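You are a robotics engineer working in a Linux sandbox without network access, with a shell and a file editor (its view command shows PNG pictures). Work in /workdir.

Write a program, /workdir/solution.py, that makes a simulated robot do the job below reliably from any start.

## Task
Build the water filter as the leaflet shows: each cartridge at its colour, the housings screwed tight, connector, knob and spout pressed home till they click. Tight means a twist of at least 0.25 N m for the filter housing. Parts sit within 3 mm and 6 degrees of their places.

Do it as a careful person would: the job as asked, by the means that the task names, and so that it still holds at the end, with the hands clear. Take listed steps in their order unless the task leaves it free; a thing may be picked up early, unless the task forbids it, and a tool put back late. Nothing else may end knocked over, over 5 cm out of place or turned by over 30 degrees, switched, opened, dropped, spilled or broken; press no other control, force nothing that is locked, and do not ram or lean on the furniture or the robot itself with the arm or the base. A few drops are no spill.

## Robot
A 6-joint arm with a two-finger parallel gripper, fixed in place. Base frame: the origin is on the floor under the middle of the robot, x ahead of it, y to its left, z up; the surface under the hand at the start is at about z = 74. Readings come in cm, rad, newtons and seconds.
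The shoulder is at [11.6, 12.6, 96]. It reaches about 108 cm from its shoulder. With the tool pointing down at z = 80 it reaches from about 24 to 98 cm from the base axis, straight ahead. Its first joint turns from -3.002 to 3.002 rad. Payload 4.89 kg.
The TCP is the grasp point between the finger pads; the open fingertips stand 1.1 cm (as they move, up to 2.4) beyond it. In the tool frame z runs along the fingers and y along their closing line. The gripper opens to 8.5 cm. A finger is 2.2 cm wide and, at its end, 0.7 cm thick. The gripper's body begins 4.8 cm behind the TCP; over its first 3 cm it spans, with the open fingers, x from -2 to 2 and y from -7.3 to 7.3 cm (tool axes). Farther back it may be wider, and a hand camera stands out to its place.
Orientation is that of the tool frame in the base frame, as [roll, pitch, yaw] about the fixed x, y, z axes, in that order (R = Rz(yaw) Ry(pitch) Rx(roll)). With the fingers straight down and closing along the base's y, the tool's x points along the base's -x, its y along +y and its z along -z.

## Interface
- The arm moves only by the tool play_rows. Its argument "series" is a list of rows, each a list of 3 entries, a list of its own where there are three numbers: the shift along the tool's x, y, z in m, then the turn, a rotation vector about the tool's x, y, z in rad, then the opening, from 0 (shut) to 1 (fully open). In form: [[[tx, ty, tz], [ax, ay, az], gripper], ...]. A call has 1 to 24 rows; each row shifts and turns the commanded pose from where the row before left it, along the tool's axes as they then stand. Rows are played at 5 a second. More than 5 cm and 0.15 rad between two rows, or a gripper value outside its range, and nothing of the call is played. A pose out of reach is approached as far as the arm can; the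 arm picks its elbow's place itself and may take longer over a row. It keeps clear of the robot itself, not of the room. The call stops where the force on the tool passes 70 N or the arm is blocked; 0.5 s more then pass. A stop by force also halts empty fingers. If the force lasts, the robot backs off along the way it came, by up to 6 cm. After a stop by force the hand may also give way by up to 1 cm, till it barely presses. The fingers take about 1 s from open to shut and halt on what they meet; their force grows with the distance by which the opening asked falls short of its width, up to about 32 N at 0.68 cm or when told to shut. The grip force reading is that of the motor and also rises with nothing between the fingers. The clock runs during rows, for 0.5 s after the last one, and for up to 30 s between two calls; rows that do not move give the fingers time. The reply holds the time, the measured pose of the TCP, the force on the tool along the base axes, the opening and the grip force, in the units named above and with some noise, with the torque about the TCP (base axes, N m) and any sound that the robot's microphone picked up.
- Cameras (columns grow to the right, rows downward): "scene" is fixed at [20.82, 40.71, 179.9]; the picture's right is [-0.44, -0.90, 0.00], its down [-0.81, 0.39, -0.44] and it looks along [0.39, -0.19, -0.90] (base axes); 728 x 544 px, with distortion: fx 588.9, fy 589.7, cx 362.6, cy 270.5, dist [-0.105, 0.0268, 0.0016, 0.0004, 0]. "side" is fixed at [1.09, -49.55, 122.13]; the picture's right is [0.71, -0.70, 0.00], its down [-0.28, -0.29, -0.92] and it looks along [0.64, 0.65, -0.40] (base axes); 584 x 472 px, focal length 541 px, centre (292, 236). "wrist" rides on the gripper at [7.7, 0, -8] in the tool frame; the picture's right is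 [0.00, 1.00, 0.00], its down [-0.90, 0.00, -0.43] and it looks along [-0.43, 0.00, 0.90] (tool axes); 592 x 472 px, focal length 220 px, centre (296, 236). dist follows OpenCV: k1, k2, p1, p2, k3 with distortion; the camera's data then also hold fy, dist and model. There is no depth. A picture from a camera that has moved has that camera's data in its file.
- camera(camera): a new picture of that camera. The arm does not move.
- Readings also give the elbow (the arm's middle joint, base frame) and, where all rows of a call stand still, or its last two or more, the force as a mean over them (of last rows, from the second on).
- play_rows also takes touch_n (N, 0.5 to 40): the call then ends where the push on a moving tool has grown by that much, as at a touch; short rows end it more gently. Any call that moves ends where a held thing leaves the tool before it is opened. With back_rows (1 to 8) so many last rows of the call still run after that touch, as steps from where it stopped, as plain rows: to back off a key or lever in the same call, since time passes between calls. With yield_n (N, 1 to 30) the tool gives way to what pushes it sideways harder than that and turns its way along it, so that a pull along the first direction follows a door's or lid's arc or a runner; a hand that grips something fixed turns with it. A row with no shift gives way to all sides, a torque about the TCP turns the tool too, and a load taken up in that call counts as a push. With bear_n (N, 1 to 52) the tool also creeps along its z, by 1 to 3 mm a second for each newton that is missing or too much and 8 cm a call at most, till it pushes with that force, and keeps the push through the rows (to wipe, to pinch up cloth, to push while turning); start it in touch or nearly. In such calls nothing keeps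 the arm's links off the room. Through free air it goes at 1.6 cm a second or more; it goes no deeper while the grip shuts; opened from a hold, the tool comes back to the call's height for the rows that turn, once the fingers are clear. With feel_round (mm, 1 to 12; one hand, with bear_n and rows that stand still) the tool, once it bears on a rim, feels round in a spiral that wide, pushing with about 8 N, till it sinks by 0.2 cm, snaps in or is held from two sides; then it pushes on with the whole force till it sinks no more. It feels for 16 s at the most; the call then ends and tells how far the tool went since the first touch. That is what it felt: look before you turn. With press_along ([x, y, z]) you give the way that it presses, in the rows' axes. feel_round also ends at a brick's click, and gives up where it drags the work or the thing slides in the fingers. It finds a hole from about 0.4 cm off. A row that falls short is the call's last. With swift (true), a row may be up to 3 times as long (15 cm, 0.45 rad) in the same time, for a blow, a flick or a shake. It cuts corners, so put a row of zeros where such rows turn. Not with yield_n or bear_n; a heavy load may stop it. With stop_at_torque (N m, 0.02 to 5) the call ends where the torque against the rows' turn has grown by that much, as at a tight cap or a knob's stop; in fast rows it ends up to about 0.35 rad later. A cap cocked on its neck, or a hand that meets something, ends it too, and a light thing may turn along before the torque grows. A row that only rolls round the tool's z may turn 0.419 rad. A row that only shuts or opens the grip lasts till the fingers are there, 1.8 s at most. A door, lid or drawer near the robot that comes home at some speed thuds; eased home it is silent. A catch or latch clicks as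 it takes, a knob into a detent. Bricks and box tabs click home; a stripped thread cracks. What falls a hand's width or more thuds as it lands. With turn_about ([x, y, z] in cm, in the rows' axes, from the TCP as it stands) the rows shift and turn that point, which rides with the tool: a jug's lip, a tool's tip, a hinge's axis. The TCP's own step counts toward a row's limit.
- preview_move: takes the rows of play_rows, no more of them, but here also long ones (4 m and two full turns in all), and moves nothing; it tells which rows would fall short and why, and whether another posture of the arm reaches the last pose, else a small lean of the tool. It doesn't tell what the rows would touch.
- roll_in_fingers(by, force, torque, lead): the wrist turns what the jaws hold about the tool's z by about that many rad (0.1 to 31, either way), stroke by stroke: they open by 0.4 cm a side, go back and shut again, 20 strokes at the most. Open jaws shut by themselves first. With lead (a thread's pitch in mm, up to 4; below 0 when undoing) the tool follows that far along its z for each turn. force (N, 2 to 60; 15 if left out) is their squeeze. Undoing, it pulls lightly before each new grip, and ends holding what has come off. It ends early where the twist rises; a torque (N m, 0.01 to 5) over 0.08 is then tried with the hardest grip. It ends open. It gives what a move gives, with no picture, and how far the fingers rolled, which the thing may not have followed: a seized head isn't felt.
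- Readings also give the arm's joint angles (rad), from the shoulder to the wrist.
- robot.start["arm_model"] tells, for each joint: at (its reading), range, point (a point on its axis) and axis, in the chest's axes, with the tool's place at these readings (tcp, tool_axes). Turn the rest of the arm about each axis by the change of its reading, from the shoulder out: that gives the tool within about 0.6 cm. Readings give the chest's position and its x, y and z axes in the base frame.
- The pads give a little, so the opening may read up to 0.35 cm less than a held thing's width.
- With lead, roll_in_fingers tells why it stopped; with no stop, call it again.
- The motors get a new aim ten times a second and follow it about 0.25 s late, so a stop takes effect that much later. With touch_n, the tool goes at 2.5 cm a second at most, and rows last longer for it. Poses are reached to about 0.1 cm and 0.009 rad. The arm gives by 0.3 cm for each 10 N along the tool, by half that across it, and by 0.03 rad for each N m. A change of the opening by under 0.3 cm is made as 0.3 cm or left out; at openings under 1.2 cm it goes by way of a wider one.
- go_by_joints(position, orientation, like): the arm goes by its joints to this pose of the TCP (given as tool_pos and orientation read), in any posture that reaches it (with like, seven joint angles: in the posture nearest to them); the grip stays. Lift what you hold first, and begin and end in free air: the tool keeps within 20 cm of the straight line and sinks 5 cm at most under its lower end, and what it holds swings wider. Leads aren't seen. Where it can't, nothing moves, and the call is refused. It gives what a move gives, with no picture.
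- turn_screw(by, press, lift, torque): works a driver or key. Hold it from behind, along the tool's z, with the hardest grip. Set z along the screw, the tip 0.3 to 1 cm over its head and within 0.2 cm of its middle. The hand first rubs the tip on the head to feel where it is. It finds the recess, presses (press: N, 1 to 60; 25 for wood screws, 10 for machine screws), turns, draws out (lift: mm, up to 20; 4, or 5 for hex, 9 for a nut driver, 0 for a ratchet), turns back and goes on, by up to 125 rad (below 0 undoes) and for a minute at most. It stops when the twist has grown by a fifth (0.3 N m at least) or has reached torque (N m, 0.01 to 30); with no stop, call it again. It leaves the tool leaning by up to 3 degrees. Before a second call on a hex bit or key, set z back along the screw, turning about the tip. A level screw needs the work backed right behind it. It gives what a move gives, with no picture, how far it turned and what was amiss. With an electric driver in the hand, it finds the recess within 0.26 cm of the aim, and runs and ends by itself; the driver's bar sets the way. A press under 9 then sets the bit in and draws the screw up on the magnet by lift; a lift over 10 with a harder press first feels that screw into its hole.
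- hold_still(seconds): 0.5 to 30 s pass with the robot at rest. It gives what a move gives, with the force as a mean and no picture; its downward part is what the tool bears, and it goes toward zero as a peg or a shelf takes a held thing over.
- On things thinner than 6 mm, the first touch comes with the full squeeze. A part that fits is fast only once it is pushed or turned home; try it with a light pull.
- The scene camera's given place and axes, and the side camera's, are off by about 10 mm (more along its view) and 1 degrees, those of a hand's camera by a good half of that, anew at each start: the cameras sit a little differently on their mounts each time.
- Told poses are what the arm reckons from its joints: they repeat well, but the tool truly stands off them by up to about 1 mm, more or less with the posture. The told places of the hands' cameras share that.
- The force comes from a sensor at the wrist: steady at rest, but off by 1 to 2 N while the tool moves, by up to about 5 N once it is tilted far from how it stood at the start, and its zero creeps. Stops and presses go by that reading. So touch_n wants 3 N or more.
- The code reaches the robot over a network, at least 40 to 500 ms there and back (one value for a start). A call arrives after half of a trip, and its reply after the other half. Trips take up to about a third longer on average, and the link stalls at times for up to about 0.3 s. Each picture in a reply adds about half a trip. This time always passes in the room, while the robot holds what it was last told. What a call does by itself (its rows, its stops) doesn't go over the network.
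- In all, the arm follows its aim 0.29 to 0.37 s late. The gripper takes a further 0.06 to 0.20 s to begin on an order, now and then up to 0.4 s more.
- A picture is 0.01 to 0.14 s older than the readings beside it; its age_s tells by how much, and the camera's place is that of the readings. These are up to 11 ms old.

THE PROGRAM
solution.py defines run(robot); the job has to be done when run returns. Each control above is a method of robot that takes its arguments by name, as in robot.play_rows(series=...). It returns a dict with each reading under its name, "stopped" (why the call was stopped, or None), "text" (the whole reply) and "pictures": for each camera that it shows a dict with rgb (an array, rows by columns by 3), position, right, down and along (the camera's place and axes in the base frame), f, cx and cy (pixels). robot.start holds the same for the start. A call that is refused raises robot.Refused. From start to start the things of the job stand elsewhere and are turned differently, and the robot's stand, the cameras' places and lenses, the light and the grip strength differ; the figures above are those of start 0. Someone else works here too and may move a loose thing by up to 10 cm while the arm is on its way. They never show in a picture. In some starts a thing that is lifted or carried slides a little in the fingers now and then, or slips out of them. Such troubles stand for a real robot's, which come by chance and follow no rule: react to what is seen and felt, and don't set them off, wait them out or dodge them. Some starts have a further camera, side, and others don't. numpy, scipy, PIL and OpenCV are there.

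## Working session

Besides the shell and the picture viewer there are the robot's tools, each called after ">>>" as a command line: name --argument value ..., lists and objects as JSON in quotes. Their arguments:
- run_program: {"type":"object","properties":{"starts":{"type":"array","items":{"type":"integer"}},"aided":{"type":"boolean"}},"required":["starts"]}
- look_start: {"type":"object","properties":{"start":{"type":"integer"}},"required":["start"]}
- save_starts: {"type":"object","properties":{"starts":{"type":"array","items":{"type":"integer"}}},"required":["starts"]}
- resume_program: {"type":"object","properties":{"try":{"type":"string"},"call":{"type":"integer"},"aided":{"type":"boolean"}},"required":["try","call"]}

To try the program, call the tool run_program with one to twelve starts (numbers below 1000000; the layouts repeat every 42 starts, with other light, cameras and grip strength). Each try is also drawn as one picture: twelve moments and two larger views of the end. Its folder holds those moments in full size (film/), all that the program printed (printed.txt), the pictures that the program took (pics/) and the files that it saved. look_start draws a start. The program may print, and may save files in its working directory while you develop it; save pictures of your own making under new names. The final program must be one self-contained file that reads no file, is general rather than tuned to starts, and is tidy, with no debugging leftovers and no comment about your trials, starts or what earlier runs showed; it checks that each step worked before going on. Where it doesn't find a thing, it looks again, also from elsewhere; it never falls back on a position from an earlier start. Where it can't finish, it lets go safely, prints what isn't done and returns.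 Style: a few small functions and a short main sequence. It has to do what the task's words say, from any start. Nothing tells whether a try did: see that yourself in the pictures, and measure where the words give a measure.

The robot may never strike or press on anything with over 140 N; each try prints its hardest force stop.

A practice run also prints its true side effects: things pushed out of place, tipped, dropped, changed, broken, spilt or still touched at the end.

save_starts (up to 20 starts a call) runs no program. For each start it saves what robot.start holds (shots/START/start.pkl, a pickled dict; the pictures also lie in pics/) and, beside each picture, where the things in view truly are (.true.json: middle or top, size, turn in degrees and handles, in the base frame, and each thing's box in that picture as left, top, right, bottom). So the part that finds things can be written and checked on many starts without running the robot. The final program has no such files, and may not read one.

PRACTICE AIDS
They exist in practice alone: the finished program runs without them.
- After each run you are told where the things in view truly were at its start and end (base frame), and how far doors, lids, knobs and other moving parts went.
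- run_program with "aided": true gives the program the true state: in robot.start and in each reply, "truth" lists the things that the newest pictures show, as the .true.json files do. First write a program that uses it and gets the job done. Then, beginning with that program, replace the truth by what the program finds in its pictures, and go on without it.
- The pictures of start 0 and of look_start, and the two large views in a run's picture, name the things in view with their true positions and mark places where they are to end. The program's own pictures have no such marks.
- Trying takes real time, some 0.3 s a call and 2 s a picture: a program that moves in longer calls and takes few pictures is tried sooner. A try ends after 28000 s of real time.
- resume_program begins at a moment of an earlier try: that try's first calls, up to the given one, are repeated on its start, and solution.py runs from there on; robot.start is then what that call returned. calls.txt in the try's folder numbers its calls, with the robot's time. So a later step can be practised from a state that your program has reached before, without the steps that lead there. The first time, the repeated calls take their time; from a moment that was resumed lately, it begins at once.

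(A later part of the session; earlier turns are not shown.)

```bash
cd /workdir; cat dev/src/10_geometry.py dev/src/20_arm.py; cat dev/m102.py; cat dev/m99.py
```

```text
"""Builds the water filter: seals, cartridges, caps, housings, knob, connector, collar, spout.

Lengths are in cm, angles in rad and forces in N. A pose is a 4 x 4 matrix in the robot's base frame.
"""
from collections import namedtuple
from functools import lru_cache
from itertools import islice, product

import cv2
import numpy as np
from scipy import ndimage
from scipy.spatial.transform import Rotation

X, Y, Z = np.eye(3)
TABLE = 74.0
BOARD = 1.0


class Setback(Exception):
    """A step went wrong in a way that another attempt may mend."""


# ---------------------------------------------------------------- geometry

def unit(v):
    return v / (np.linalg.norm(v, axis=-1, keepdims=True) + 1e-12)


def turn(vector):
    return Rotation.from_rotvec(vector).as_matrix()


def turn_vector(rotation):
    return Rotation.from_matrix(rotation).as_rotvec()


def heading(angle):
    return np.array([np.cos(angle), np.sin(angle), 0.0])


def bearing(v):
    return np.arctan2(v[1], v[0])


def level_distance(a, b):
    return np.linalg.norm((a - b)[..., :2], axis=-1)


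def angle_between(a, b):
    return np.arccos(np.clip(unit(a) @ unit(b), -1, 1))


def pose(place=(0, 0, 0), rotation=np.eye(3)):
    matrix = np.eye(4)
    matrix[:3, :3], matrix[:3, 3] = rotation, place
    return matrix


FLIP = pose(rotation=np.diag([1.0, -1.0, -1.0]))


def inverse(frame):
    return pose(-frame[:3, 3] @ frame[:3, :3], frame[:3, :3].T)


def apply(frame, points):
    return np.asarray(points) @ frame[:3, :3].T + frame[:3, 3]


def shifted(frame, shift):
    return pose(frame[:3, 3] + shift, frame[:3, :3])


def swing(a, b):
    """The smallest rotation that takes direction a to direction b."""
    normal = np.cross(a, b)
    if np.linalg.norm(normal) < 1e-6:
        normal = np.cross(a, [0.6, 0.8, 0.01])
    return turn(unit(normal) * angle_between(a, b))


def along(place, axis):
    return pose(place, swing(Z, axis))


def between(a, b, share):
    rotation = a[:3, :3] @ turn(share * turn_vector(a[:3, :3].T @ b[:3, :3]))
    return pose(a[:3, 3] + share * (b[:3, 3] - a[:3, 3]), rotation)


def hand_down(yaw, lean=0.0):
    """Tool axes with the fingers down, the camera facing the bearing yaw and the fingers leaning that way."""
    return turn(yaw * Z) @ turn(-lean * Y) @ np.diag([-1.0, 1.0, -1.0])


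# ---------------------------------------------------------------- the arm

FULL_OPENING = 8.5
SHOULDER = np.array([6.0, 0.0, 96.0])
REACH = 80.8
ROLL_LIMIT = 2.95
HAND_BALLS = np.array([[8.3, 0, -9.7, 2.6], [5.3, 0, -12, 1.6], [-5, 0, -11.3, 2.5]] + [[0, 0, z, 4.1] for z in (-12.5, -15, -18, -21)])


def tip_depth(opening):
    """How far the fingertips stand beyond the TCP."""
    return np.sqrt(5.75 ** 2 - (opening / 2 - 0.57) ** 2) - 3.3


def wrist_joints(place, pointing):
    """The middles of the three wrist joints, from the forearm out, for a TCP and the way that the fingers point."""
    last = place - 24.2 * pointing
    span = last - SHOULDER
    side = heading(bearing(span) - np.arcsin(13.4 / max(np.hypot(*span[:2]), 14)) + np.pi / 2)
    middle = last - 10 * unit(np.cross(pointing, side))
    return np.array([middle - 13.4 * side, middle, last])


def roll_of(goal):
    """The last joint's angle at a tool pose."""
    _, middle, last = wrist_joints(goal[:3, 3], goal[:3, 2])
    return np.arctan2((last - middle) @ goal[:3, 1], (middle - last) @ goal[:3, 0])


def rolled(place, pointing, roll):
    """The tool pose with the last joint at a given angle."""
    _, middle, last = wrist_joints(place, pointing)
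    x = turn(roll * pointing) @ unit(middle - last)
    return pose(place, np.array([x, np.cross(pointing, x), pointing]).T)


def overreach(goal):
    return np.linalg.norm(wrist_joints(goal[:3, 3], goal[:3, 2])[0] - SHOULDER) - REACH


def arm_balls(tool):
    """Balls (x, y, z, radius) that cover the hand's body and camera, the wrist and the forearm, in that order."""
    first, middle, last = wrist_joints(tool[:3, 3], tool[:3, 2])
    span = np.linalg.norm(first - SHOULDER)
    way, part = (first - SHOULDER) / span, (42.5 ** 2 - 39.2 ** 2 + span ** 2) / (2 * span)
    elbow = SHOULDER + part * way + np.sqrt(max(42.5 ** 2 - part ** 2, 0)) * unit(Z - way[2] * way)
    links = [last, 1.3 * last - 0.3 * middle, middle, 1.2 * middle - 0.2 * first, (middle + first) / 2, *np.linspace(first, elbow, 8)]
    return np.vstack([np.c_[apply(tool, HAND_BALLS[:, :3]), HAND_BALLS[:, 3]], np.c_[links, np.full(len(links), 5.5)]])


def reachable(goal, spare=0.0):
    """Whether the arm gets there, with some room to spare between its own links."""
    if not 16 + 4 * spare - REACH < overreach(goal) < 0 or abs(roll_of(goal)) > ROLL_LIMIT - 0.05 * spare:
        return False
    balls = arm_balls(goal)
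    hand, forearm = balls[:len(HAND_BALLS)], balls[-8:]
    apart = np.linalg.norm(hand[:, None, :3] - forearm[:, :3], axis=2) - hand[:, 3:] - forearm[:, 3]
    return apart.min() > 0.3 + 0.5 * spare and (np.hypot(*(balls[:-7] - [*SHOULDER, 0])[:, :2].T) - balls[:-7, 3]).min() > 11 + spare


def drawn_in(goal, spare=0.0):
    """The pose, drawn level toward the robot as far as the arm's reach asks."""
    while overreach(goal) > -spare and np.hypot(*goal[:2, 3]) > 40:
        goal = shifted(goal, -0.4 * heading(bearing(goal[:3, 3] - SHOULDER)))
    return goal


def line(start, goal, step=4.3, swivel=0.13, via=()):
    """Poses along a move, straight or by way of some places. The last joint turns evenly and so never passes its ends."""
    rolls = roll_of(start), roll_of(goal)
    tilt = turn_vector(swing(start[:3, 2], goal[:3, 2]))
    corners = np.array([start[:3, 3], *via, goal[:3, 3]])
    runs = np.r_[0, np.cumsum(np.linalg.norm(np.diff(corners, axis=0), axis=1))]
    count = int(runs[-1] / step) + 1
    while True:
        poses = [start] + [rolled([np.interp(share * runs[-1], runs, column) for column in corners.T], turn(share * tilt) @ start[:3, 2],
                                  rolls[0] + share * (rolls[1] - rolls[0])) for share in np.arange(1, count + 1) / count]
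        widest = max(np.linalg.norm(turn_vector(a[:3, :3].T @ b[:3, :3])) for a, b in zip(poses, poses[1:]))
        if widest <= swivel:
            return poses[1:]
        count = max(count + 1, int(count * widest / swivel))


class Arm:
    """Plays poses as rows, and keeps the commanded pose and the latest readings."""

    def __init__(self, robot):
        self.robot = robot
        self.asked, self.clicks = FULL_OPENING, 0
        self.read(robot.start)
        self.aim = self.pose

    def read(self, reply):
        self.reply = reply
        self.pose = pose(reply["tool_pos"], Rotation.from_euler("xyz", reply["orientation"]).as_matrix())
        self.opening, self.twist = reply["opening"], reply["wrist_torque"][2]
        self.clicks += "snap" in reply["text"] or "click" in reply["text"]

    def play(self, poses, **options):
        """Plays one row for each pose. Returns why it stopped, or None."""
        for first in range(0, len(poses), 24):
            rows = []
            for goal in poses[first:first + 24]:
                change = inverse(self.aim) @ goal
                rows.append([(change[:3, 3] / 100).tolist(), turn_vector(change[:3, :3]).tolist(), float(self.asked / FULL_OPENING)])
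                self.aim = goal
            self.read(self.robot.play_rows(series=rows, **options))
            stop, pressed = self.reply["stopped"], np.linalg.norm(self.reply["contact_force"]) > 12
            astray = np.linalg.norm(self.pose[:3, 3] - self.aim[:3, 3]) > 0.8 or np.abs(self.pose - self.aim)[:3, :3].max() > 0.03
            if stop or "bear_n" in options:
                self.aim, astray = self.pose, False
            elif not pressed:
                self.aim = between(self.aim, self.pose, 1.0 if astray else 0.6)
            if stop or astray:
                return stop or "the arm fell short"
        return None

    def move(self, *goals, smooth=False):
        """Goes through free air, smoothly or with a short rest at each corner."""
        poses = [self.aim]
        for goal in goals:
            if not np.allclose(goal, poses[-1], atol=1e-3):
                poses += line(poses[-1], goal) + [goal] * (not smooth or goal is goals[-1])
        stop = self.play(poses[1:] or poses)
        if stop:
            raise Setback(f"a move was cut short ({stop})")

    def settle(self, goal):
        """Goes to a pose, and corrects what is left of the arm's own error."""
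        self.move(goal)
        if np.linalg.norm((self.pose - goal)[:2, 3]) > 0.06:
            self.move(goal)

    def feel(self, goal, force, step=0.5):
        """Goes slowly toward a pose. Returns whether something met the hand on the way."""
        return bool(self.play(line(self.aim, goal, step) + [goal], touch_n=force))

    def roll(self, angle, pace, **options):
        """Turns the tool about its own axis."""
        count = int(abs(angle) / pace) + 1
        return self.play([self.aim @ pose(rotation=turn(angle * k / count * Z)) for k in range(1, count + 1)], **options)

    def grip(self, opening):
        self.asked = min(opening, FULL_OPENING)
        self.play([self.aim])
from off import *
v=loadv('../runs/027_start157/v106_search_near.pkl'); w=worldof(v); B=w.frames['base']
start=shifted(v.tool,0*Z); start[2,3]=104
goal=rest_pose(w); pts=finger_points(3.3)[::2]
front=apply(B,[0,-8,0]); middle=rolled([*front[:2],104],-Z,(roll_of(start)+roll_of(goal))/2)
for g in (goal,middle):
    for t in line(start,g,3.0,0.25)[:9]:
        balls=arm_balls(t)
        print(t[:3,3].round(0),reachable(t),round(overreach(t)+REACH,1),round((np.hypot(*(balls[:-7]-[*SHOULDER,0])[:,:2].T)-balls[:-7,3]).min(),1),round(body_clearance(w,t),1))
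V=loadr('027_start157',101,102)
sheet([cv2.resize(draw(u,[(COLLAR,pose(apply(B,[43.92,-35.81,1.69])))]),None,fx=.8,fy=.8) for u in V],2)
import os,sys
os.environ['ONLY']='spout'
import mock; from mock import *
for s in sys.argv[1:]:
  for k in range(4):
    r=Mock(); NOTE.clear(); dice=np.random.default_rng(int(s)*10+k)
    def take_stock(job):
        job.world=w=load(s); job.surveys=1; r.job=job; prefit(job); sp=[q for q in w.parts if q.name=='spout'][0]
        while True:
            P=w.frames['base']@pose([dice.uniform(5,35),dice.uniform(-20,8),0.66],turn(dice.uniform(0,6.28)*Z)@turn((-1)**k*np.pi/2*Y))
            P[2,3]+=w.ground(apply(P,SPOUT.skin)).max()
            if w.room(apply(P,SPOUT.skin),sp).min()>-0.1: break
        sp.pose=P
    mock.take_stock=take_stock; NS[0]=0
    import io,contextlib; o=io.StringIO()
    with contextlib.redirect_stdout(o):
        try: mock.run(r)
        except KeyboardInterrupt: pass
    print(s,k,'OK' if 'is built' in o.getvalue() else 'FAIL '+o.getvalue()[-150:],'REACH' if 'REACH' in o.getvalue() else '',' | '.join(NOTE).replace('spou:','')[:150],flush=True)
```

```bash
cd /workdir; cat dev/hooks.py; cat dev/mk.sh; cat dev/x6.py; cat dev/mock.py; cat dev/off.py; cat dev/m101.py
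```

```text
import pickle, time, traceback, functools
np.set_printoptions(suppress=True, linewidth=200)
LOG=open('log.txt','w'); JOB=[None]; SHOT=[0]; TAG=['']; CAM=[{}]
def fmt(x):
    if isinstance(x,np.ndarray): return '['+' '.join(f'{v:.2f}' for v in x.ravel())+']'
    return f'{x:.2f}' if isinstance(x,(float,np.floating)) else str(x)
def log(*a): print(*map(fmt,a),file=LOG,flush=True)
def now(): return JOB[0].arm.reply['t']
def loc(p): return apply(inverse(JOB[0].world.frames['base']),p)
def deg(a,b): return float(np.degrees(angle_between(a,b)))
TRUE={'housing':'filter housing','seal':'housing seal','spout':'filter spout'}
def true_of(part):
    L=[t for t in CAM[0].get('truth') or [] if TRUE.get(part.name,part.name) in t['name']]
    if not L: return ''
    c=apply(part.pose,[0,-2.8,8]) if part.name=='spout' else part.place
    t=min(L,key=lambda t:np.linalg.norm(np.array(t['centre'])-c))
    return 'err'+fmt((c-t['centre'])@JOB[0].world.frames['base'][:3,:3])+f" t{deg(part.axis,Z):.0f}/{t['tilt']}"
def wrap(name,after=None,before=None,cls=None):
    f=getattr(cls,name) if cls else globals()[name]
    @functools.wraps(f)
    def g(*a,**k):
        old=TAG[0]
        if not cls: TAG[0]=name
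        pre=before(*a,**k) if before else None
        try: r=f(*a,**k)
        except Exception as e:
            if not getattr(e,'told',0): e.told=1; log(now(),'SETBACK',name,e if isinstance(e,Setback) else traceback.format_exc()); print(int(now()),'' if isinstance(e,Setback) else 'BUG',str(e)[:70])
            raise
        finally: TAG[0]=old
        if after: after(r,pre,*a,**k)
        return r
    setattr(cls,name,g) if cls else globals().__setitem__(name,g)
def saved(v,pre,job):
    SHOT[0]+=1; p=dict(CAM[0]['pictures']['wrist']); p['rgb']=cv2.imencode('.png',p['rgb'])[1]
    w=job.world
    pickle.dump(dict(pic=p,mount=job.mount,tool=job.arm.pose,opening=job.arm.opening,truth=CAM[0].get('truth'),new=1,t=now(),frames=w.frames,
        parts=[(q.name,q.pose,bool(q.fitted)) for q in w.parts],held=job.held and (w.parts.index(job.held),job.grip)),open(f'v{SHOT[0]:03d}_{TAG[0]}.pkl','wb'))
HELD=[None,0]
ERR=open('err.txt','w')
def played(r,pre,arm,poses,**k):
    print(arm.reply['t'],TAG[0],len(poses),*k,bool(r),fmt(poses[-1][:3,3]-pre[:3,3]),fmt(arm.pose[:3,3]-poses[-1][:3,3]),(turn_vector(arm.pose[:3,:3]@poses[-1][:3,:3].T)*1000).round(0),file=ERR,flush=True)
    job=JOB[0]; CAM[0]=dict(CAM[0],truth=arm.reply.get('truth'))
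    if job and job.held and arm.reply.get('truth'):
        part=job.held; c=apply(arm.pose@job.grip,[0,-2.8,8] if part.name=='spout' else [0,0,0]); L=[t for t in arm.reply['truth'] if TRUE.get(part.name,part.name) in t['name']]
        if L:
            t=min(L,key=lambda t:np.linalg.norm(np.array(t['centre'])-c)); q=apply(inverse(arm.pose),np.array(t['centre']))
            if HELD[0] is part and np.linalg.norm(q-HELD[1])>0.3: log(arm.reply['t'],'SLID',TAG[0],part.name,q-HELD[1],'tilt',t['tilt'],'/',deg((arm.pose@job.grip)[:3,2],Z),'w',arm.opening,'down',-arm.pose[2,:3])
            HELD[:]=part,q
    elif job and not job.held: HELD[0]=None
    if k and (r or 'touch_n' not in k or TAG[0] in('insert',)) or r:
        p=arm.reply; extra=[l[:(28 if "changed by as much" in l else 150)] for l in p['text'].split('\n') if l and not l.startswith(('t:','tool_pos','orient','contact','wrist_t','opening','gripper_f','joint','elbow','chest','mean f'))]
        log('   ',p['t'],TAG[0],*[f'{a[:5]}={b}' for a,b in k.items() if a!='press_along'],'at',loc(arm.pose[:3,3]),'F',np.array(p['contact_force']),'Tz',p['wrist_torque'][2],'w',p['opening'],*extra)
wrap('__init__',lambda r,p,job,robot:JOB.__setitem__(0,job),cls=Job); wrap('snap',saved,cls=Job); wrap('play',played,lambda arm,*a,**k:arm.aim,cls=Arm)
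wrap('calibrate',lambda r,p,job,*a:log(now(),'cal',r[1],job.mount[:3,3]))
wrap('take_stock',lambda r,p,job:log(now(),'stock',job.mount[:3,3],list(job.world.frames),*[f'{q.name[:4]}{q.score:.2f}' for q in job.world.parts]))
wrap('inspect',lambda r,p,job,part,*a:log(now(),f'#{SHOT[0]} inspect',part.name,bool(r),part.score,loc(part.place),'moved',part.place-p,true_of(part)),lambda job,part,*a:part.place.copy())
wrap('plan_grasp',lambda g,p,w,part,st:log(now(),'grasp',round(time.process_time()-p),'s cost',g.cost,*([] if g.tool is None else ['slant',np.degrees(np.arctan2(g.grip[0,2],-g.grip[2,2])),'lean',deg(g.tool[:3,2],-Z),'gap',g.gap,'seats',g.seats,'roll',roll_of(g.tool)])),lambda *a:time.process_time())
wrap('pick',lambda r,p,job,g,v:log(now(),'picked w',job.arm.opening,'f',job.arm.reply['gripper_force'],job.grip[:3,3]-g.grip[:3,3]))
SCORE=[0]
def ex(name,guess,views,*a,_f=examine,**k):
    r=_f(name,guess,views,*a,**k); SCORE.append(r); return r
examine=ex
def fg(r,p,job,view): log(now(),f'#{SHOT[0]} inhand',SCORE[p[1]].score,max(q.score for q in SCORE[p[1]+1:]),job.grip[:3,3]-p[0][:3,3],'deg',deg(job.grip[:3,2],p[0][:3,2]),true_of(job.held))
wrap('follow_grip',fg,lambda job,view:(job.grip.copy(),len(SCORE)))
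MATCH=[0]
def ft(*a,_f=fit,**k):
    r=_f(*a,**k); MATCH[0]=r[1]; return r
fit=ft
wrap('follow_base',lambda r,p,job,*a,**k:log(now(),'base',float(MATCH[0]),(inverse(p)@job.world.frames['base'])[:3,3],np.degrees(bearing((inverse(p)@job.world.frames['base'])[:3,0]))),lambda job,*a,**k:job.world.frames['base'])
wrap('insert',lambda r,p,job,st,goal,sp:log(now(),'inserted' if r else 'NOT INSERTED','short',short_of(job,goal),((job.arm.pose@job.grip)[:3,3]-goal[:3,3])[:2]))
wrap('sits_right',lambda r,p,job,st,part,v:log(now(),f'#{SHOT[0]}','SITS' if r else 'SITS NOT',st.name,SCORE[-1].score,loc(SCORE[-1].place)-st.home,"deg",deg(SCORE[-1].axis,Z),true_of(part)))
wrap('fit_part',lambda r,p,job,st:log(now(),'DONE',st.name,true_of([q for q in job.world.parts if q.fitted is st][0]),'\n'))
wrap('tap_in',lambda r,p,job,st,goal:log(now(),'tapped in' if r else 'NOT TAPPED IN','short',short_of(job,goal),((job.arm.pose@job.grip)[:3,3]-goal[:3,3])@pad_axes(job.arm.pose)))
wrap('insert_spout',lambda r,p,job,st,goal:log(now(),'inserted' if r else 'NOT INSERTED','short',short_of(job,goal)))
def newfound(r,p,w,*a,**k):
    if JOB[0].surveys>1 or len(a)>3:
        for q in w.parts:
            if q not in p: log(now(),f'#{SHOT[0]} found',q.name,q.score,loc(q.place),true_of(q))
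        log(now(),'missing',[n for n in KINDS if w.missing(n)],'cpu',int(time.process_time()))
wrap('find_parts',newfound,lambda w,*a,**k:list(w.parts))
wrap('plan_nudge',lambda r,p,w,part:log(now(),'nudgeplan',*([] if r is None else [loc(apply(r[0],tip_depth(0)*Z)),r[1]@w.frames['base'][:3,:3],'lean',deg(r[0][:3,2],-Z)])))
for n in ('audit','draw_out','put_aside','find_base','survey','search_near','search_everywhere','refind_base','recover','set_down','screw','drop_seal','line_up','let_go','find_loose','fetch','ease_seal','nudge','poke','take','withdraw'):
    wrap(n,None,(lambda n:lambda *a,**k:log(now(),n) if n not in('find_loose','take','poke','fetch','let_go','line_up','draw_out') else None)(n))
_run=run
class Spy:
    def __init__(s,r): s.r=r
    def __getattr__(s,n): return getattr(s.r,n)
    def camera(s,**k): CAM[0]=s.r.camera(**k); return CAM[0]
def run(robot):
    robot=Spy(robot)
    try: _run(robot); print('end',int(now()),'cpu',int(time.process_time()))
    except Exception: log(traceback.format_exc()); print(traceback.format_exc()[-300:])
#!/bin/bash
# mk.sh [experiment]: dev build with logging hooks
cd /workdir; cat dev/src/*.py $@ dev/hooks.py > solution.py; python3 -c "import ast;ast.parse(open('solution.py').read())"; python3 -m pyflakes solution.py 2>/dev/null | head

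DICE=[None]; LEFT={}
_move=Arm.move
def move(arm,*goals,**kw):
    job=JOB[0]
    if job.held and DICE[0] is None:
        DICE[0]=np.random.default_rng(int(abs(job.mount[0,3])*1e6)); LEFT['spout']=1
    if job.held and TAG[0]=='line_up' and len(goals)>2 and LEFT.get(job.held.name,0)>0:
        poses=[arm.aim]
        for goal in goals:
            if not np.allclose(goal,poses[-1],atol=1e-3): poses+=line(poses[-1],goal)
        if len(poses)>4:
            LEFT[job.held.name]-=1; k=DICE[0].integers(2,len(poses)-1)
            if arm.play(poses[1:k]): raise Setback('cut short before the test drop')
            w=arm.asked; arm.asked=min(arm.opening+2,8.5); arm.play(poses[k:k+3]); arm.asked=w
            log(now(),'TESTDROP',job.held.name,loc(poses[k][:3,3])); e=Setback('test drop'); e.told=1; raise e
    return _move(arm,*goals,**kw)
Arm.move=move
"""kinematic mock: tests planning and control flow on known worlds"""
import sys,glob,pickle,os,time
SRC=''.join(open(f).read() for f in sorted(glob.glob('/workdir/dev/src/*.py')))
open('/tmp/mocksrc.py','w').write(SRC); exec(compile(SRC,'/tmp/mocksrc.py','exec'))
np.set_printoptions(suppress=True,precision=2,linewidth=170)
class Refused(Exception): pass
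class Mock:
    Refused=Refused
    def __init__(s):
        s.p=pose([55,-7,109],hand_down(0)); s.w=8.5; s.t=0; s.job=None; s.calls=0; s.pics=0; s.twist=0; s.width=0; s.minclear=(9,0)
        s.start=s.reply(); c=s.p@pose([7.7,0,-8],np.array([[0,1,0],[-.9,0,-.43],[-.43,0,.9]]).T)
        s.start['pictures']={'wrist':dict(position=c[:3,3],right=c[:3,0],down=c[:3,1],along=c[:3,2])}
    def reply(s,stop=None,text=''):
        return dict(t=s.t,tool_pos=s.p[:3,3].tolist(),orientation=Rotation.from_matrix(s.p[:3,:3]).as_euler('xyz').tolist(),opening=s.w,text=text,stopped=stop,wrist_torque=[0,0,max(0,(s.twist-19)*7) if s.w<5.5 else 0],contact_force=[0,0,0])
    def play_rows(s,series,**k):
        s.calls+=1; s.t+=.8
        assert 1<=len(series)<=24
        for sh,ro,g in series:
            assert np.linalg.norm(sh)<=.05 and 0<=g<=1
            assert np.linalg.norm(ro)<=.15 or (np.linalg.norm(ro[:2])<1e-6 and np.linalg.norm(sh)<1e-6 and abs(ro[2])<=.419),(sh,ro)
            s.p=s.p@pose(np.array(sh)*100,turn(ro)); s.t+=max(.2,np.linalg.norm(sh)*40*('touch_n' in k))
            if overreach(s.p)>0.5 or abs(roll_of(s.p))>3.0: print('   OUT OF REACH',overreach(s.p),roll_of(s.p),[f.name for f in __import__('traceback').extract_stack()[-6:-1]])
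            if 'touch_n' in k and s.job.held:
                low=apply(s.p@s.job.grip,s.job.held.shape.skin)[:,2].min()-s.job.world.frames['base'][2,3]
                if low<0: s.p[2,3]-=low; return s.reply('touch')
            w=g*8.5
            if w<s.width<=s.w+.01: w=s.width
            s.t+=abs(w-s.w)/8; s.w=w
            if 'bear_n' in k and 'feel_round' not in k:
                s.twist+=ro[2]; s.p[2,3]-=ro[2]*.3/6.283
                if s.twist>19.02 and 'stop_at_torque' in k: return s.reply('twist')
        if k.get('touch_n',0)>15: return s.reply('touch','heard: snap')
        if 'feel_round' in k:
            s.p[2,3]-=short_of(s.job,GOAL[0]); s.t+=5; return s.reply(None,'heard: snap')
        return s.reply()
class FV:
    def __init__(s,job): s.tool=job.arm.pose; s.eye=(s.tool@job.mount)[:3,3]
def snap(job):
    job.robot.pics+=1; job.robot.t+=.4
    if job.held: job.held.pose=job.arm.pose@job.grip
    return FV(job)
Job.snap=snap
examine=lambda name,guess,*a,**k:Part(name,guess,.9)
polish=lambda w,p,v:Part(p.name,p.pose,.9)
anchor=lambda w,p,v:p
hollowness=lambda p,v:1.0*(p.axis[2]<0)
follow_base=lambda *a,**k:True
follow_grip=lambda *a,**k:True
forget_the_gone=lambda *a,**k:[]
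find_wire=lambda *a,**k:(pose(),1)
GOAL=[0]; NOTE=[]
def wrap(name,pre):
    f=globals()[name]
    def g(*a,**k):
        pre(*a,**k)
        try: return f(*a,**k)
        except Setback as e:
            if not getattr(e,'told',0): e.told=1; print('   SETBACK',name,CUR[0],e,flush=True); NS[0]+=1
            if NS[0]>2: raise KeyboardInterrupt
            raise
    globals()[name]=g
CUR=['']; NS=[0]
def prepick(job,g,v):
    job.robot.width=KINDS[g.part.name].width; job.robot.twist=0
    sl=np.degrees(np.arctan2(g.grip[0,2],-g.grip[2,2])); ln=np.degrees(angle_between(g.tool[:3,2],-Z))
    if not g.seats or g.cost>4 or g.part.name=='spout': NOTE.append(f"{g.part.name[:4]}:{'seat' if g.seats else 'up' if g.goal[2,2]>.5 else 'lie'} c{g.cost:.0f} b{sl:.0f} l{ln:.0f}{'n' if g.gap<1 else ''}")
wrap('pick',prepick); wrap('insert',lambda job,st,goal,sp:GOAL.__setitem__(0,goal))
wrap('insert_spout',lambda job,st,goal:GOAL.__setitem__(0,goal))
for n in ('inspect','line_up','set_down','confirm','find_loose','nudge'): wrap(n,lambda *a,**k:0)
wrap('fit_part',lambda job,st:CUR.__setitem__(0,st.name))
_pg=plan_grasp
def plan_grasp(w,p,st):
    t=time.time(); g=_pg(w,p,st)
    NOTE.append(f'({time.time()-t:.0f}s {g.cost:.0f})') if time.time()-t>6 or g.tool is None else 0
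    return g
def load(s):
    w=World(); w.frames,P=pickle.load(open(f'/workdir/dev/worlds/{s}.pkl','rb')); w.parts=[Part(*p) for p in P]; return w
def prefit(job):
    only=os.environ.get('ONLY')
    for st in STEPS if only else ():
        if st.name.split()[-1] not in only.split(','):
            p=[q for q in job.world.parts if q.name==st.name and not q.fitted][0]; p.fitted=st; p.pose=job.world.frames['base']@pose(st.home)
if __name__=='__main__':
  for s in sys.argv[1:]:
    r=Mock(); NOTE.clear(); t=time.time()
    def take_stock(job): job.world=load(s); job.surveys=1; r.job=job; prefit(job)
    NS[0]=0
    if os.environ.get('ONLY'): r.only=os.environ['ONLY'].split(',')
    try: run(r)
    except KeyboardInterrupt: pass
    print(s,'sim',round(r.t),'calls',r.calls,'pics',r.pics,'cpu',round(time.time()-t),' | '.join(NOTE)[:250],flush=True)
import sys,glob,pickle,os
sys.path.insert(0,'/workdir')
for f in sorted(glob.glob('/workdir/dev/src/*.py')): exec(open(f).read())
np.set_printoptions(suppress=True,precision=3,linewidth=170)
def loadv(f):
    d=pickle.load(open(f,'rb')); p=dict(d['pic']); p['rgb']=cv2.imdecode(p['rgb'],1)
    v=View(p,d['tool'],d['mount'] if 'new' in d else inverse(d['tool'])@camera_pose(p)@d['mount'],d['opening']); v.truth=d.get('truth'); v.off=d.get('off'); v.name=f; v.d=d; return v
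def loadr(run,*ns): return [loadv(glob.glob(f'/workdir/runs/{run}/v{n:03d}_*.pkl')[0]) for n in ns]
def tru(v,name,near=None):
    L=[t for t in v.truth if name in t['name']]
    if near is not None: L.sort(key=lambda t:np.linalg.norm(np.array(t['centre'])-near))
    return L
def onz(v,px,z):
    d=v.pose[:3,:3]@np.r_[(np.array(px)-v.centre)/v.focal,1]; return v.eye+d*(z-v.eye[2])/d[2]
def tri(vs,pxs):
    A=np.zeros((3,3));b=np.zeros(3)
    for v,px in zip(vs,pxs):
        d=unit(v.pose[:3,:3]@np.r_[(np.array(px)-v.centre)/v.focal,1]); M=np.eye(3)-np.outer(d,d); A+=M; b+=M@v.eye
    return np.linalg.solve(A,b)
def crop(v,items,size=400,pad=12,dots=True,gamma=.7):
    P=[apply(f,s.outline(apply(inverse(f),v.eye))[0]) for s,f in items]; P=np.vstack(P); px=v.project(P)
    c=(px.max(0)+px.min(0))/2; h=(px.max(0)-px.min(0)).max()/2+pad; k=size/(2*h)
    M=np.array([[k,0,size/2-k*c[0]],[0,k,size/2-k*c[1]]])
    im=cv2.warpAffine((255*(v.rgb/255.)**gamma).astype('u1'),M,(size,size),flags=cv2.INTER_CUBIC)[:,:,::-1].copy()
    if dots:
        for p,ok in zip(px,v.shows(P)):
            if ok: cv2.circle(im,tuple(np.round((M@np.r_[p,1])*16).astype(int).tolist()),14,(0,255,255),-1,cv2.LINE_AA,4)
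    return im
def sheet(ims,cols,out='/workdir/pics/a.png'):
    ims=list(ims)
    while len(ims)%cols: ims.append(ims[0]*0)
    cv2.imwrite(out,np.vstack([np.hstack(ims[i:i+cols]) for i in range(0,len(ims),cols)]))
def dimfit(make,p0,sd,cases,slack,reaches=(4,3,2,2,1.5,1.5,1.2)):
    """cases: list of [frame, views]; alternates pose and dimensions jointly by finite differences"""
    p=np.array(p0,float); sd=np.array(sd,float); f0=[c[0].copy() for c in cases]; tot=np.zeros(len(p)+6*len(cases))
    S=np.diag(1/np.square(np.r_[sd,np.concatenate([c[2] if len(c)>2 else slack for c in cases])]))
    from scipy.spatial import cKDTree
    for reach in reaches:
        sh=make(p); shs=[make(p+0.01*e) for e in np.eye(len(p))]; O=[];W=[];J=[]
        for ci,c in enumerate(cases):
            f=c[0]
            for v in c[1]:
                eye=apply(inverse(f),v.eye); P,T,Ou,pol=sh.outline(eye); seen=v.shows(apply(f,P))
                if seen.sum()<5: continue
                o,w,sl=edge_equations(sh,f,v,reach); P=P[seen]; mv=sl[:,:3]@f[:3,:3]
                j=np.zeros((len(o),len(tot))); j[:,len(p)+6*ci:len(p)+6*ci+6]=sl[:,:6]
                for k,s2 in enumerate(shs):
                    P2,T2=s2.outline(eye)[:2]; d,ix=cKDTree(np.c_[P2,T2]).query(np.c_[P,T[seen]]); D=P2[ix]-P; D-=T2[ix]*(D*T2[ix]).sum(1)[:,None]
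                    j[:,k]=np.where(np.linalg.norm(D,axis=1)<0.025,(D*mv).sum(1)/0.01,0)
                O.append(o);W.append(w);J.append(j)
        O,W,J=map(np.concatenate,(O,W,J)); ch=np.zeros(len(tot))
        for sc in np.array([1,.5,.3,.3])*reach:
            t=.5*W/(1+((O-J@ch)/sc)**2)**2; H=J.T@(J*t[:,None])+S; ch=np.linalg.solve(H,J.T@(t*O)-S@tot)
        tot+=ch; p=p+ch[:len(p)]
        for ci,c in enumerate(cases):
            d=ch[len(p)+6*ci:][:6]; c[0]=pose(c[0][:3,3]+d[:3],turn(d[3:])@c[0][:3,:3])
    print('dims',p,'sd',np.sqrt(np.diag(np.linalg.inv(H)))[:len(p)],'match',round(np.mean(W*(abs(O-J@ch)<.9)),2))
    return p
def loadrun(d,pat='*'): return [loadv(f) for f in sorted(glob.glob(f'{d}/v*_{pat}.pkl'))]
def rundir(s): return sorted(glob.glob(f'/workdir/runs/*_start{s}'))[-1]
def truths(V):
    T={}
    for v in V:
        for t in v.truth or []: T[(t['name'],tuple(t['centre']))]=t
    return list(T.values())
def basepose(T):
    b=[t for t in T if 'base' in t['name']][0]; return pose([*b['centre'][:2],TABLE],turn(np.radians(b['yaw'])*Z))
def mosaic(V,F,x0,x1,y0,y1,k,z=0.5):
    xs,ys=np.meshgrid(np.arange(x0,x1,1/k),np.arange(y1,y0,-1/k)); P=apply(F,np.stack([xs,ys,0*xs+z],-1))
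    best=np.full(xs.shape,1e9); out=np.zeros((*xs.shape,3),'u1')
    for v in V:
        px=v.project(P); d=np.linalg.norm(P-v.eye,axis=-1)+1e9*~(v.shows(P)&(px[...,1]<400)); m=d<best; best[m]=d[m]
        out[m]=(255*sample(v.image,px)**1.5).clip(0,255).astype('u1')[m]
    return out[:,:,::-1].copy()
def survey(s):
    V=loadrun(rundir(s)); T=truths(V); B=basepose(T)
    B=fit(Wire(*NECK_RIMS,*SMALL_RIMS),B,V[:4],[1,1,.15,.003,.003,.05],(3,2,1.5,1.5))[0]
    return V,T,B
def rel(B,f):
    r=inverse(B)@f; return np.r_[r[:3,3],np.degrees(bearing(r[:3,0]))].round(2)
def draw(v,items,gamma=.8):
    im=(255*(v.rgb/255.)**gamma).astype('u1')[:,:,::-1].copy()
    for s,f in items:
        P=apply(f,s.outline(apply(inverse(f),v.eye))[0])
        for p in v.project(P)[v.shows(P)]: cv2.circle(im,tuple(np.round(p*16).astype(int).tolist()),12,(0,0,255),-1,cv2.LINE_AA,4)
    return im
_S={}
def survey(s):
    if s in _S: return _S[s]
    V=loadrun(rundir(s)); T=truths(V); B=basepose(T)
    B,m,mount=fit(Wire(*NECK_RIMS,*SMALL_RIMS),B,V,[1,1,.15,.003,.003,.05],(5,4,4,3,3,2,1.5,1.5),V[0].d['mount'])
    return V,T,B
NAME={'filter housing':'housing','housing seal':'seal','hose connector':'connector','spout collar':'collar','filter spout':'spout'}
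def kindof(t):
    n=t['name']; return NAME.get(n,'cap' if 'cap' in n else n)
def furnish(V,B):
    w=World(); w.frames['base']=B; yaws=np.arange(-.4,.41,.025)
    for n,lo,hi in (('seal board',(-45,-15),(-20,25)),('spout board',(20,-15),(45,25)),('leaflet',(-20,6),(20,30)),('basket',(45,-15),(72,25)),('wall',(-80,0),(-46,1))):
        w.frames[n]=find_wire(FURNISHINGS[n][0],V,Plan(B,lo,hi,.4),yaws)[0]
    return w
def scene(s):
    V,T,B=survey(s); f=f'/tmp/w{s}.pkl'
    if os.path.exists(f): w=World(); w.frames=pickle.load(open(f,'rb'))
    else: w=furnish(V,B); pickle.dump(w.frames,open(f,'wb'))
    for v in V: v.table=table_tint(w,v)
    o=B[:3,3]-basepose(T)[:3,3]
    G=[(kindof(t),np.array(t['centre'])+o,t['tilt']) for t in T if 'base' not in t['name']]+[('knob',apply(w.frames['spout board'],[-5,-1,1.9]),0)]
    return V,G,w
def worldof(v):
    w=World(); w.frames=v.d['frames']; w.parts=[]
    for n,p,f in v.d['parts']: q=Part(n,p); q.fitted=f; w.parts.append(q)
    w.held=v.d['held'] and w.parts[v.d['held'][0]]; w.grip=v.d['held'] and v.d['held'][1]
    v.table=table_tint(w,v); return w
import glob,re,os
rows=[]
for f in sorted(glob.glob('../runs/02[0-7]_start*/log.txt')):
    for l in open(f):
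        m=re.match(r'([\d.]+) #(\d+) SITS (NOT )?seal ([\d.]+) .*?(?:err\[(.*)\] t(\d+)/(\d+))?\s*$',l)
        if m:
            run=f.split('/')[2]; n=int(m.group(2)); tag=os.path.basename(glob.glob(f'../runs/{run}/v{n:03d}_*')[0])[5:-4]
            tilt=m.group(7) and int(m.group(7)); tilt=tilt and min(tilt,180-tilt)
            rows.append((run,n,tag,not m.group(3),float(m.group(4)),tilt,m.group(5)))
import collections,numpy as np
for tag in set(r[2] for r in rows):
    good=[r[4] for r in rows if r[2]==tag and r[5] is not None and r[5]<5]
    print(tag,len(good),np.percentile(good,[0,5,25,50,75]).round(2) if good else '')
for r in rows:
    if r[3] and (r[5] and r[5]>=5 or r[5] is None and r[4]<0.6) or not r[3] and r[5] is not None and r[5]<5: print(r)
print(sum(1 for r in rows if not r[3]),'NOT')
import pickle; pickle.dump(rows,open('/tmp/sits.pkl','wb'))
```

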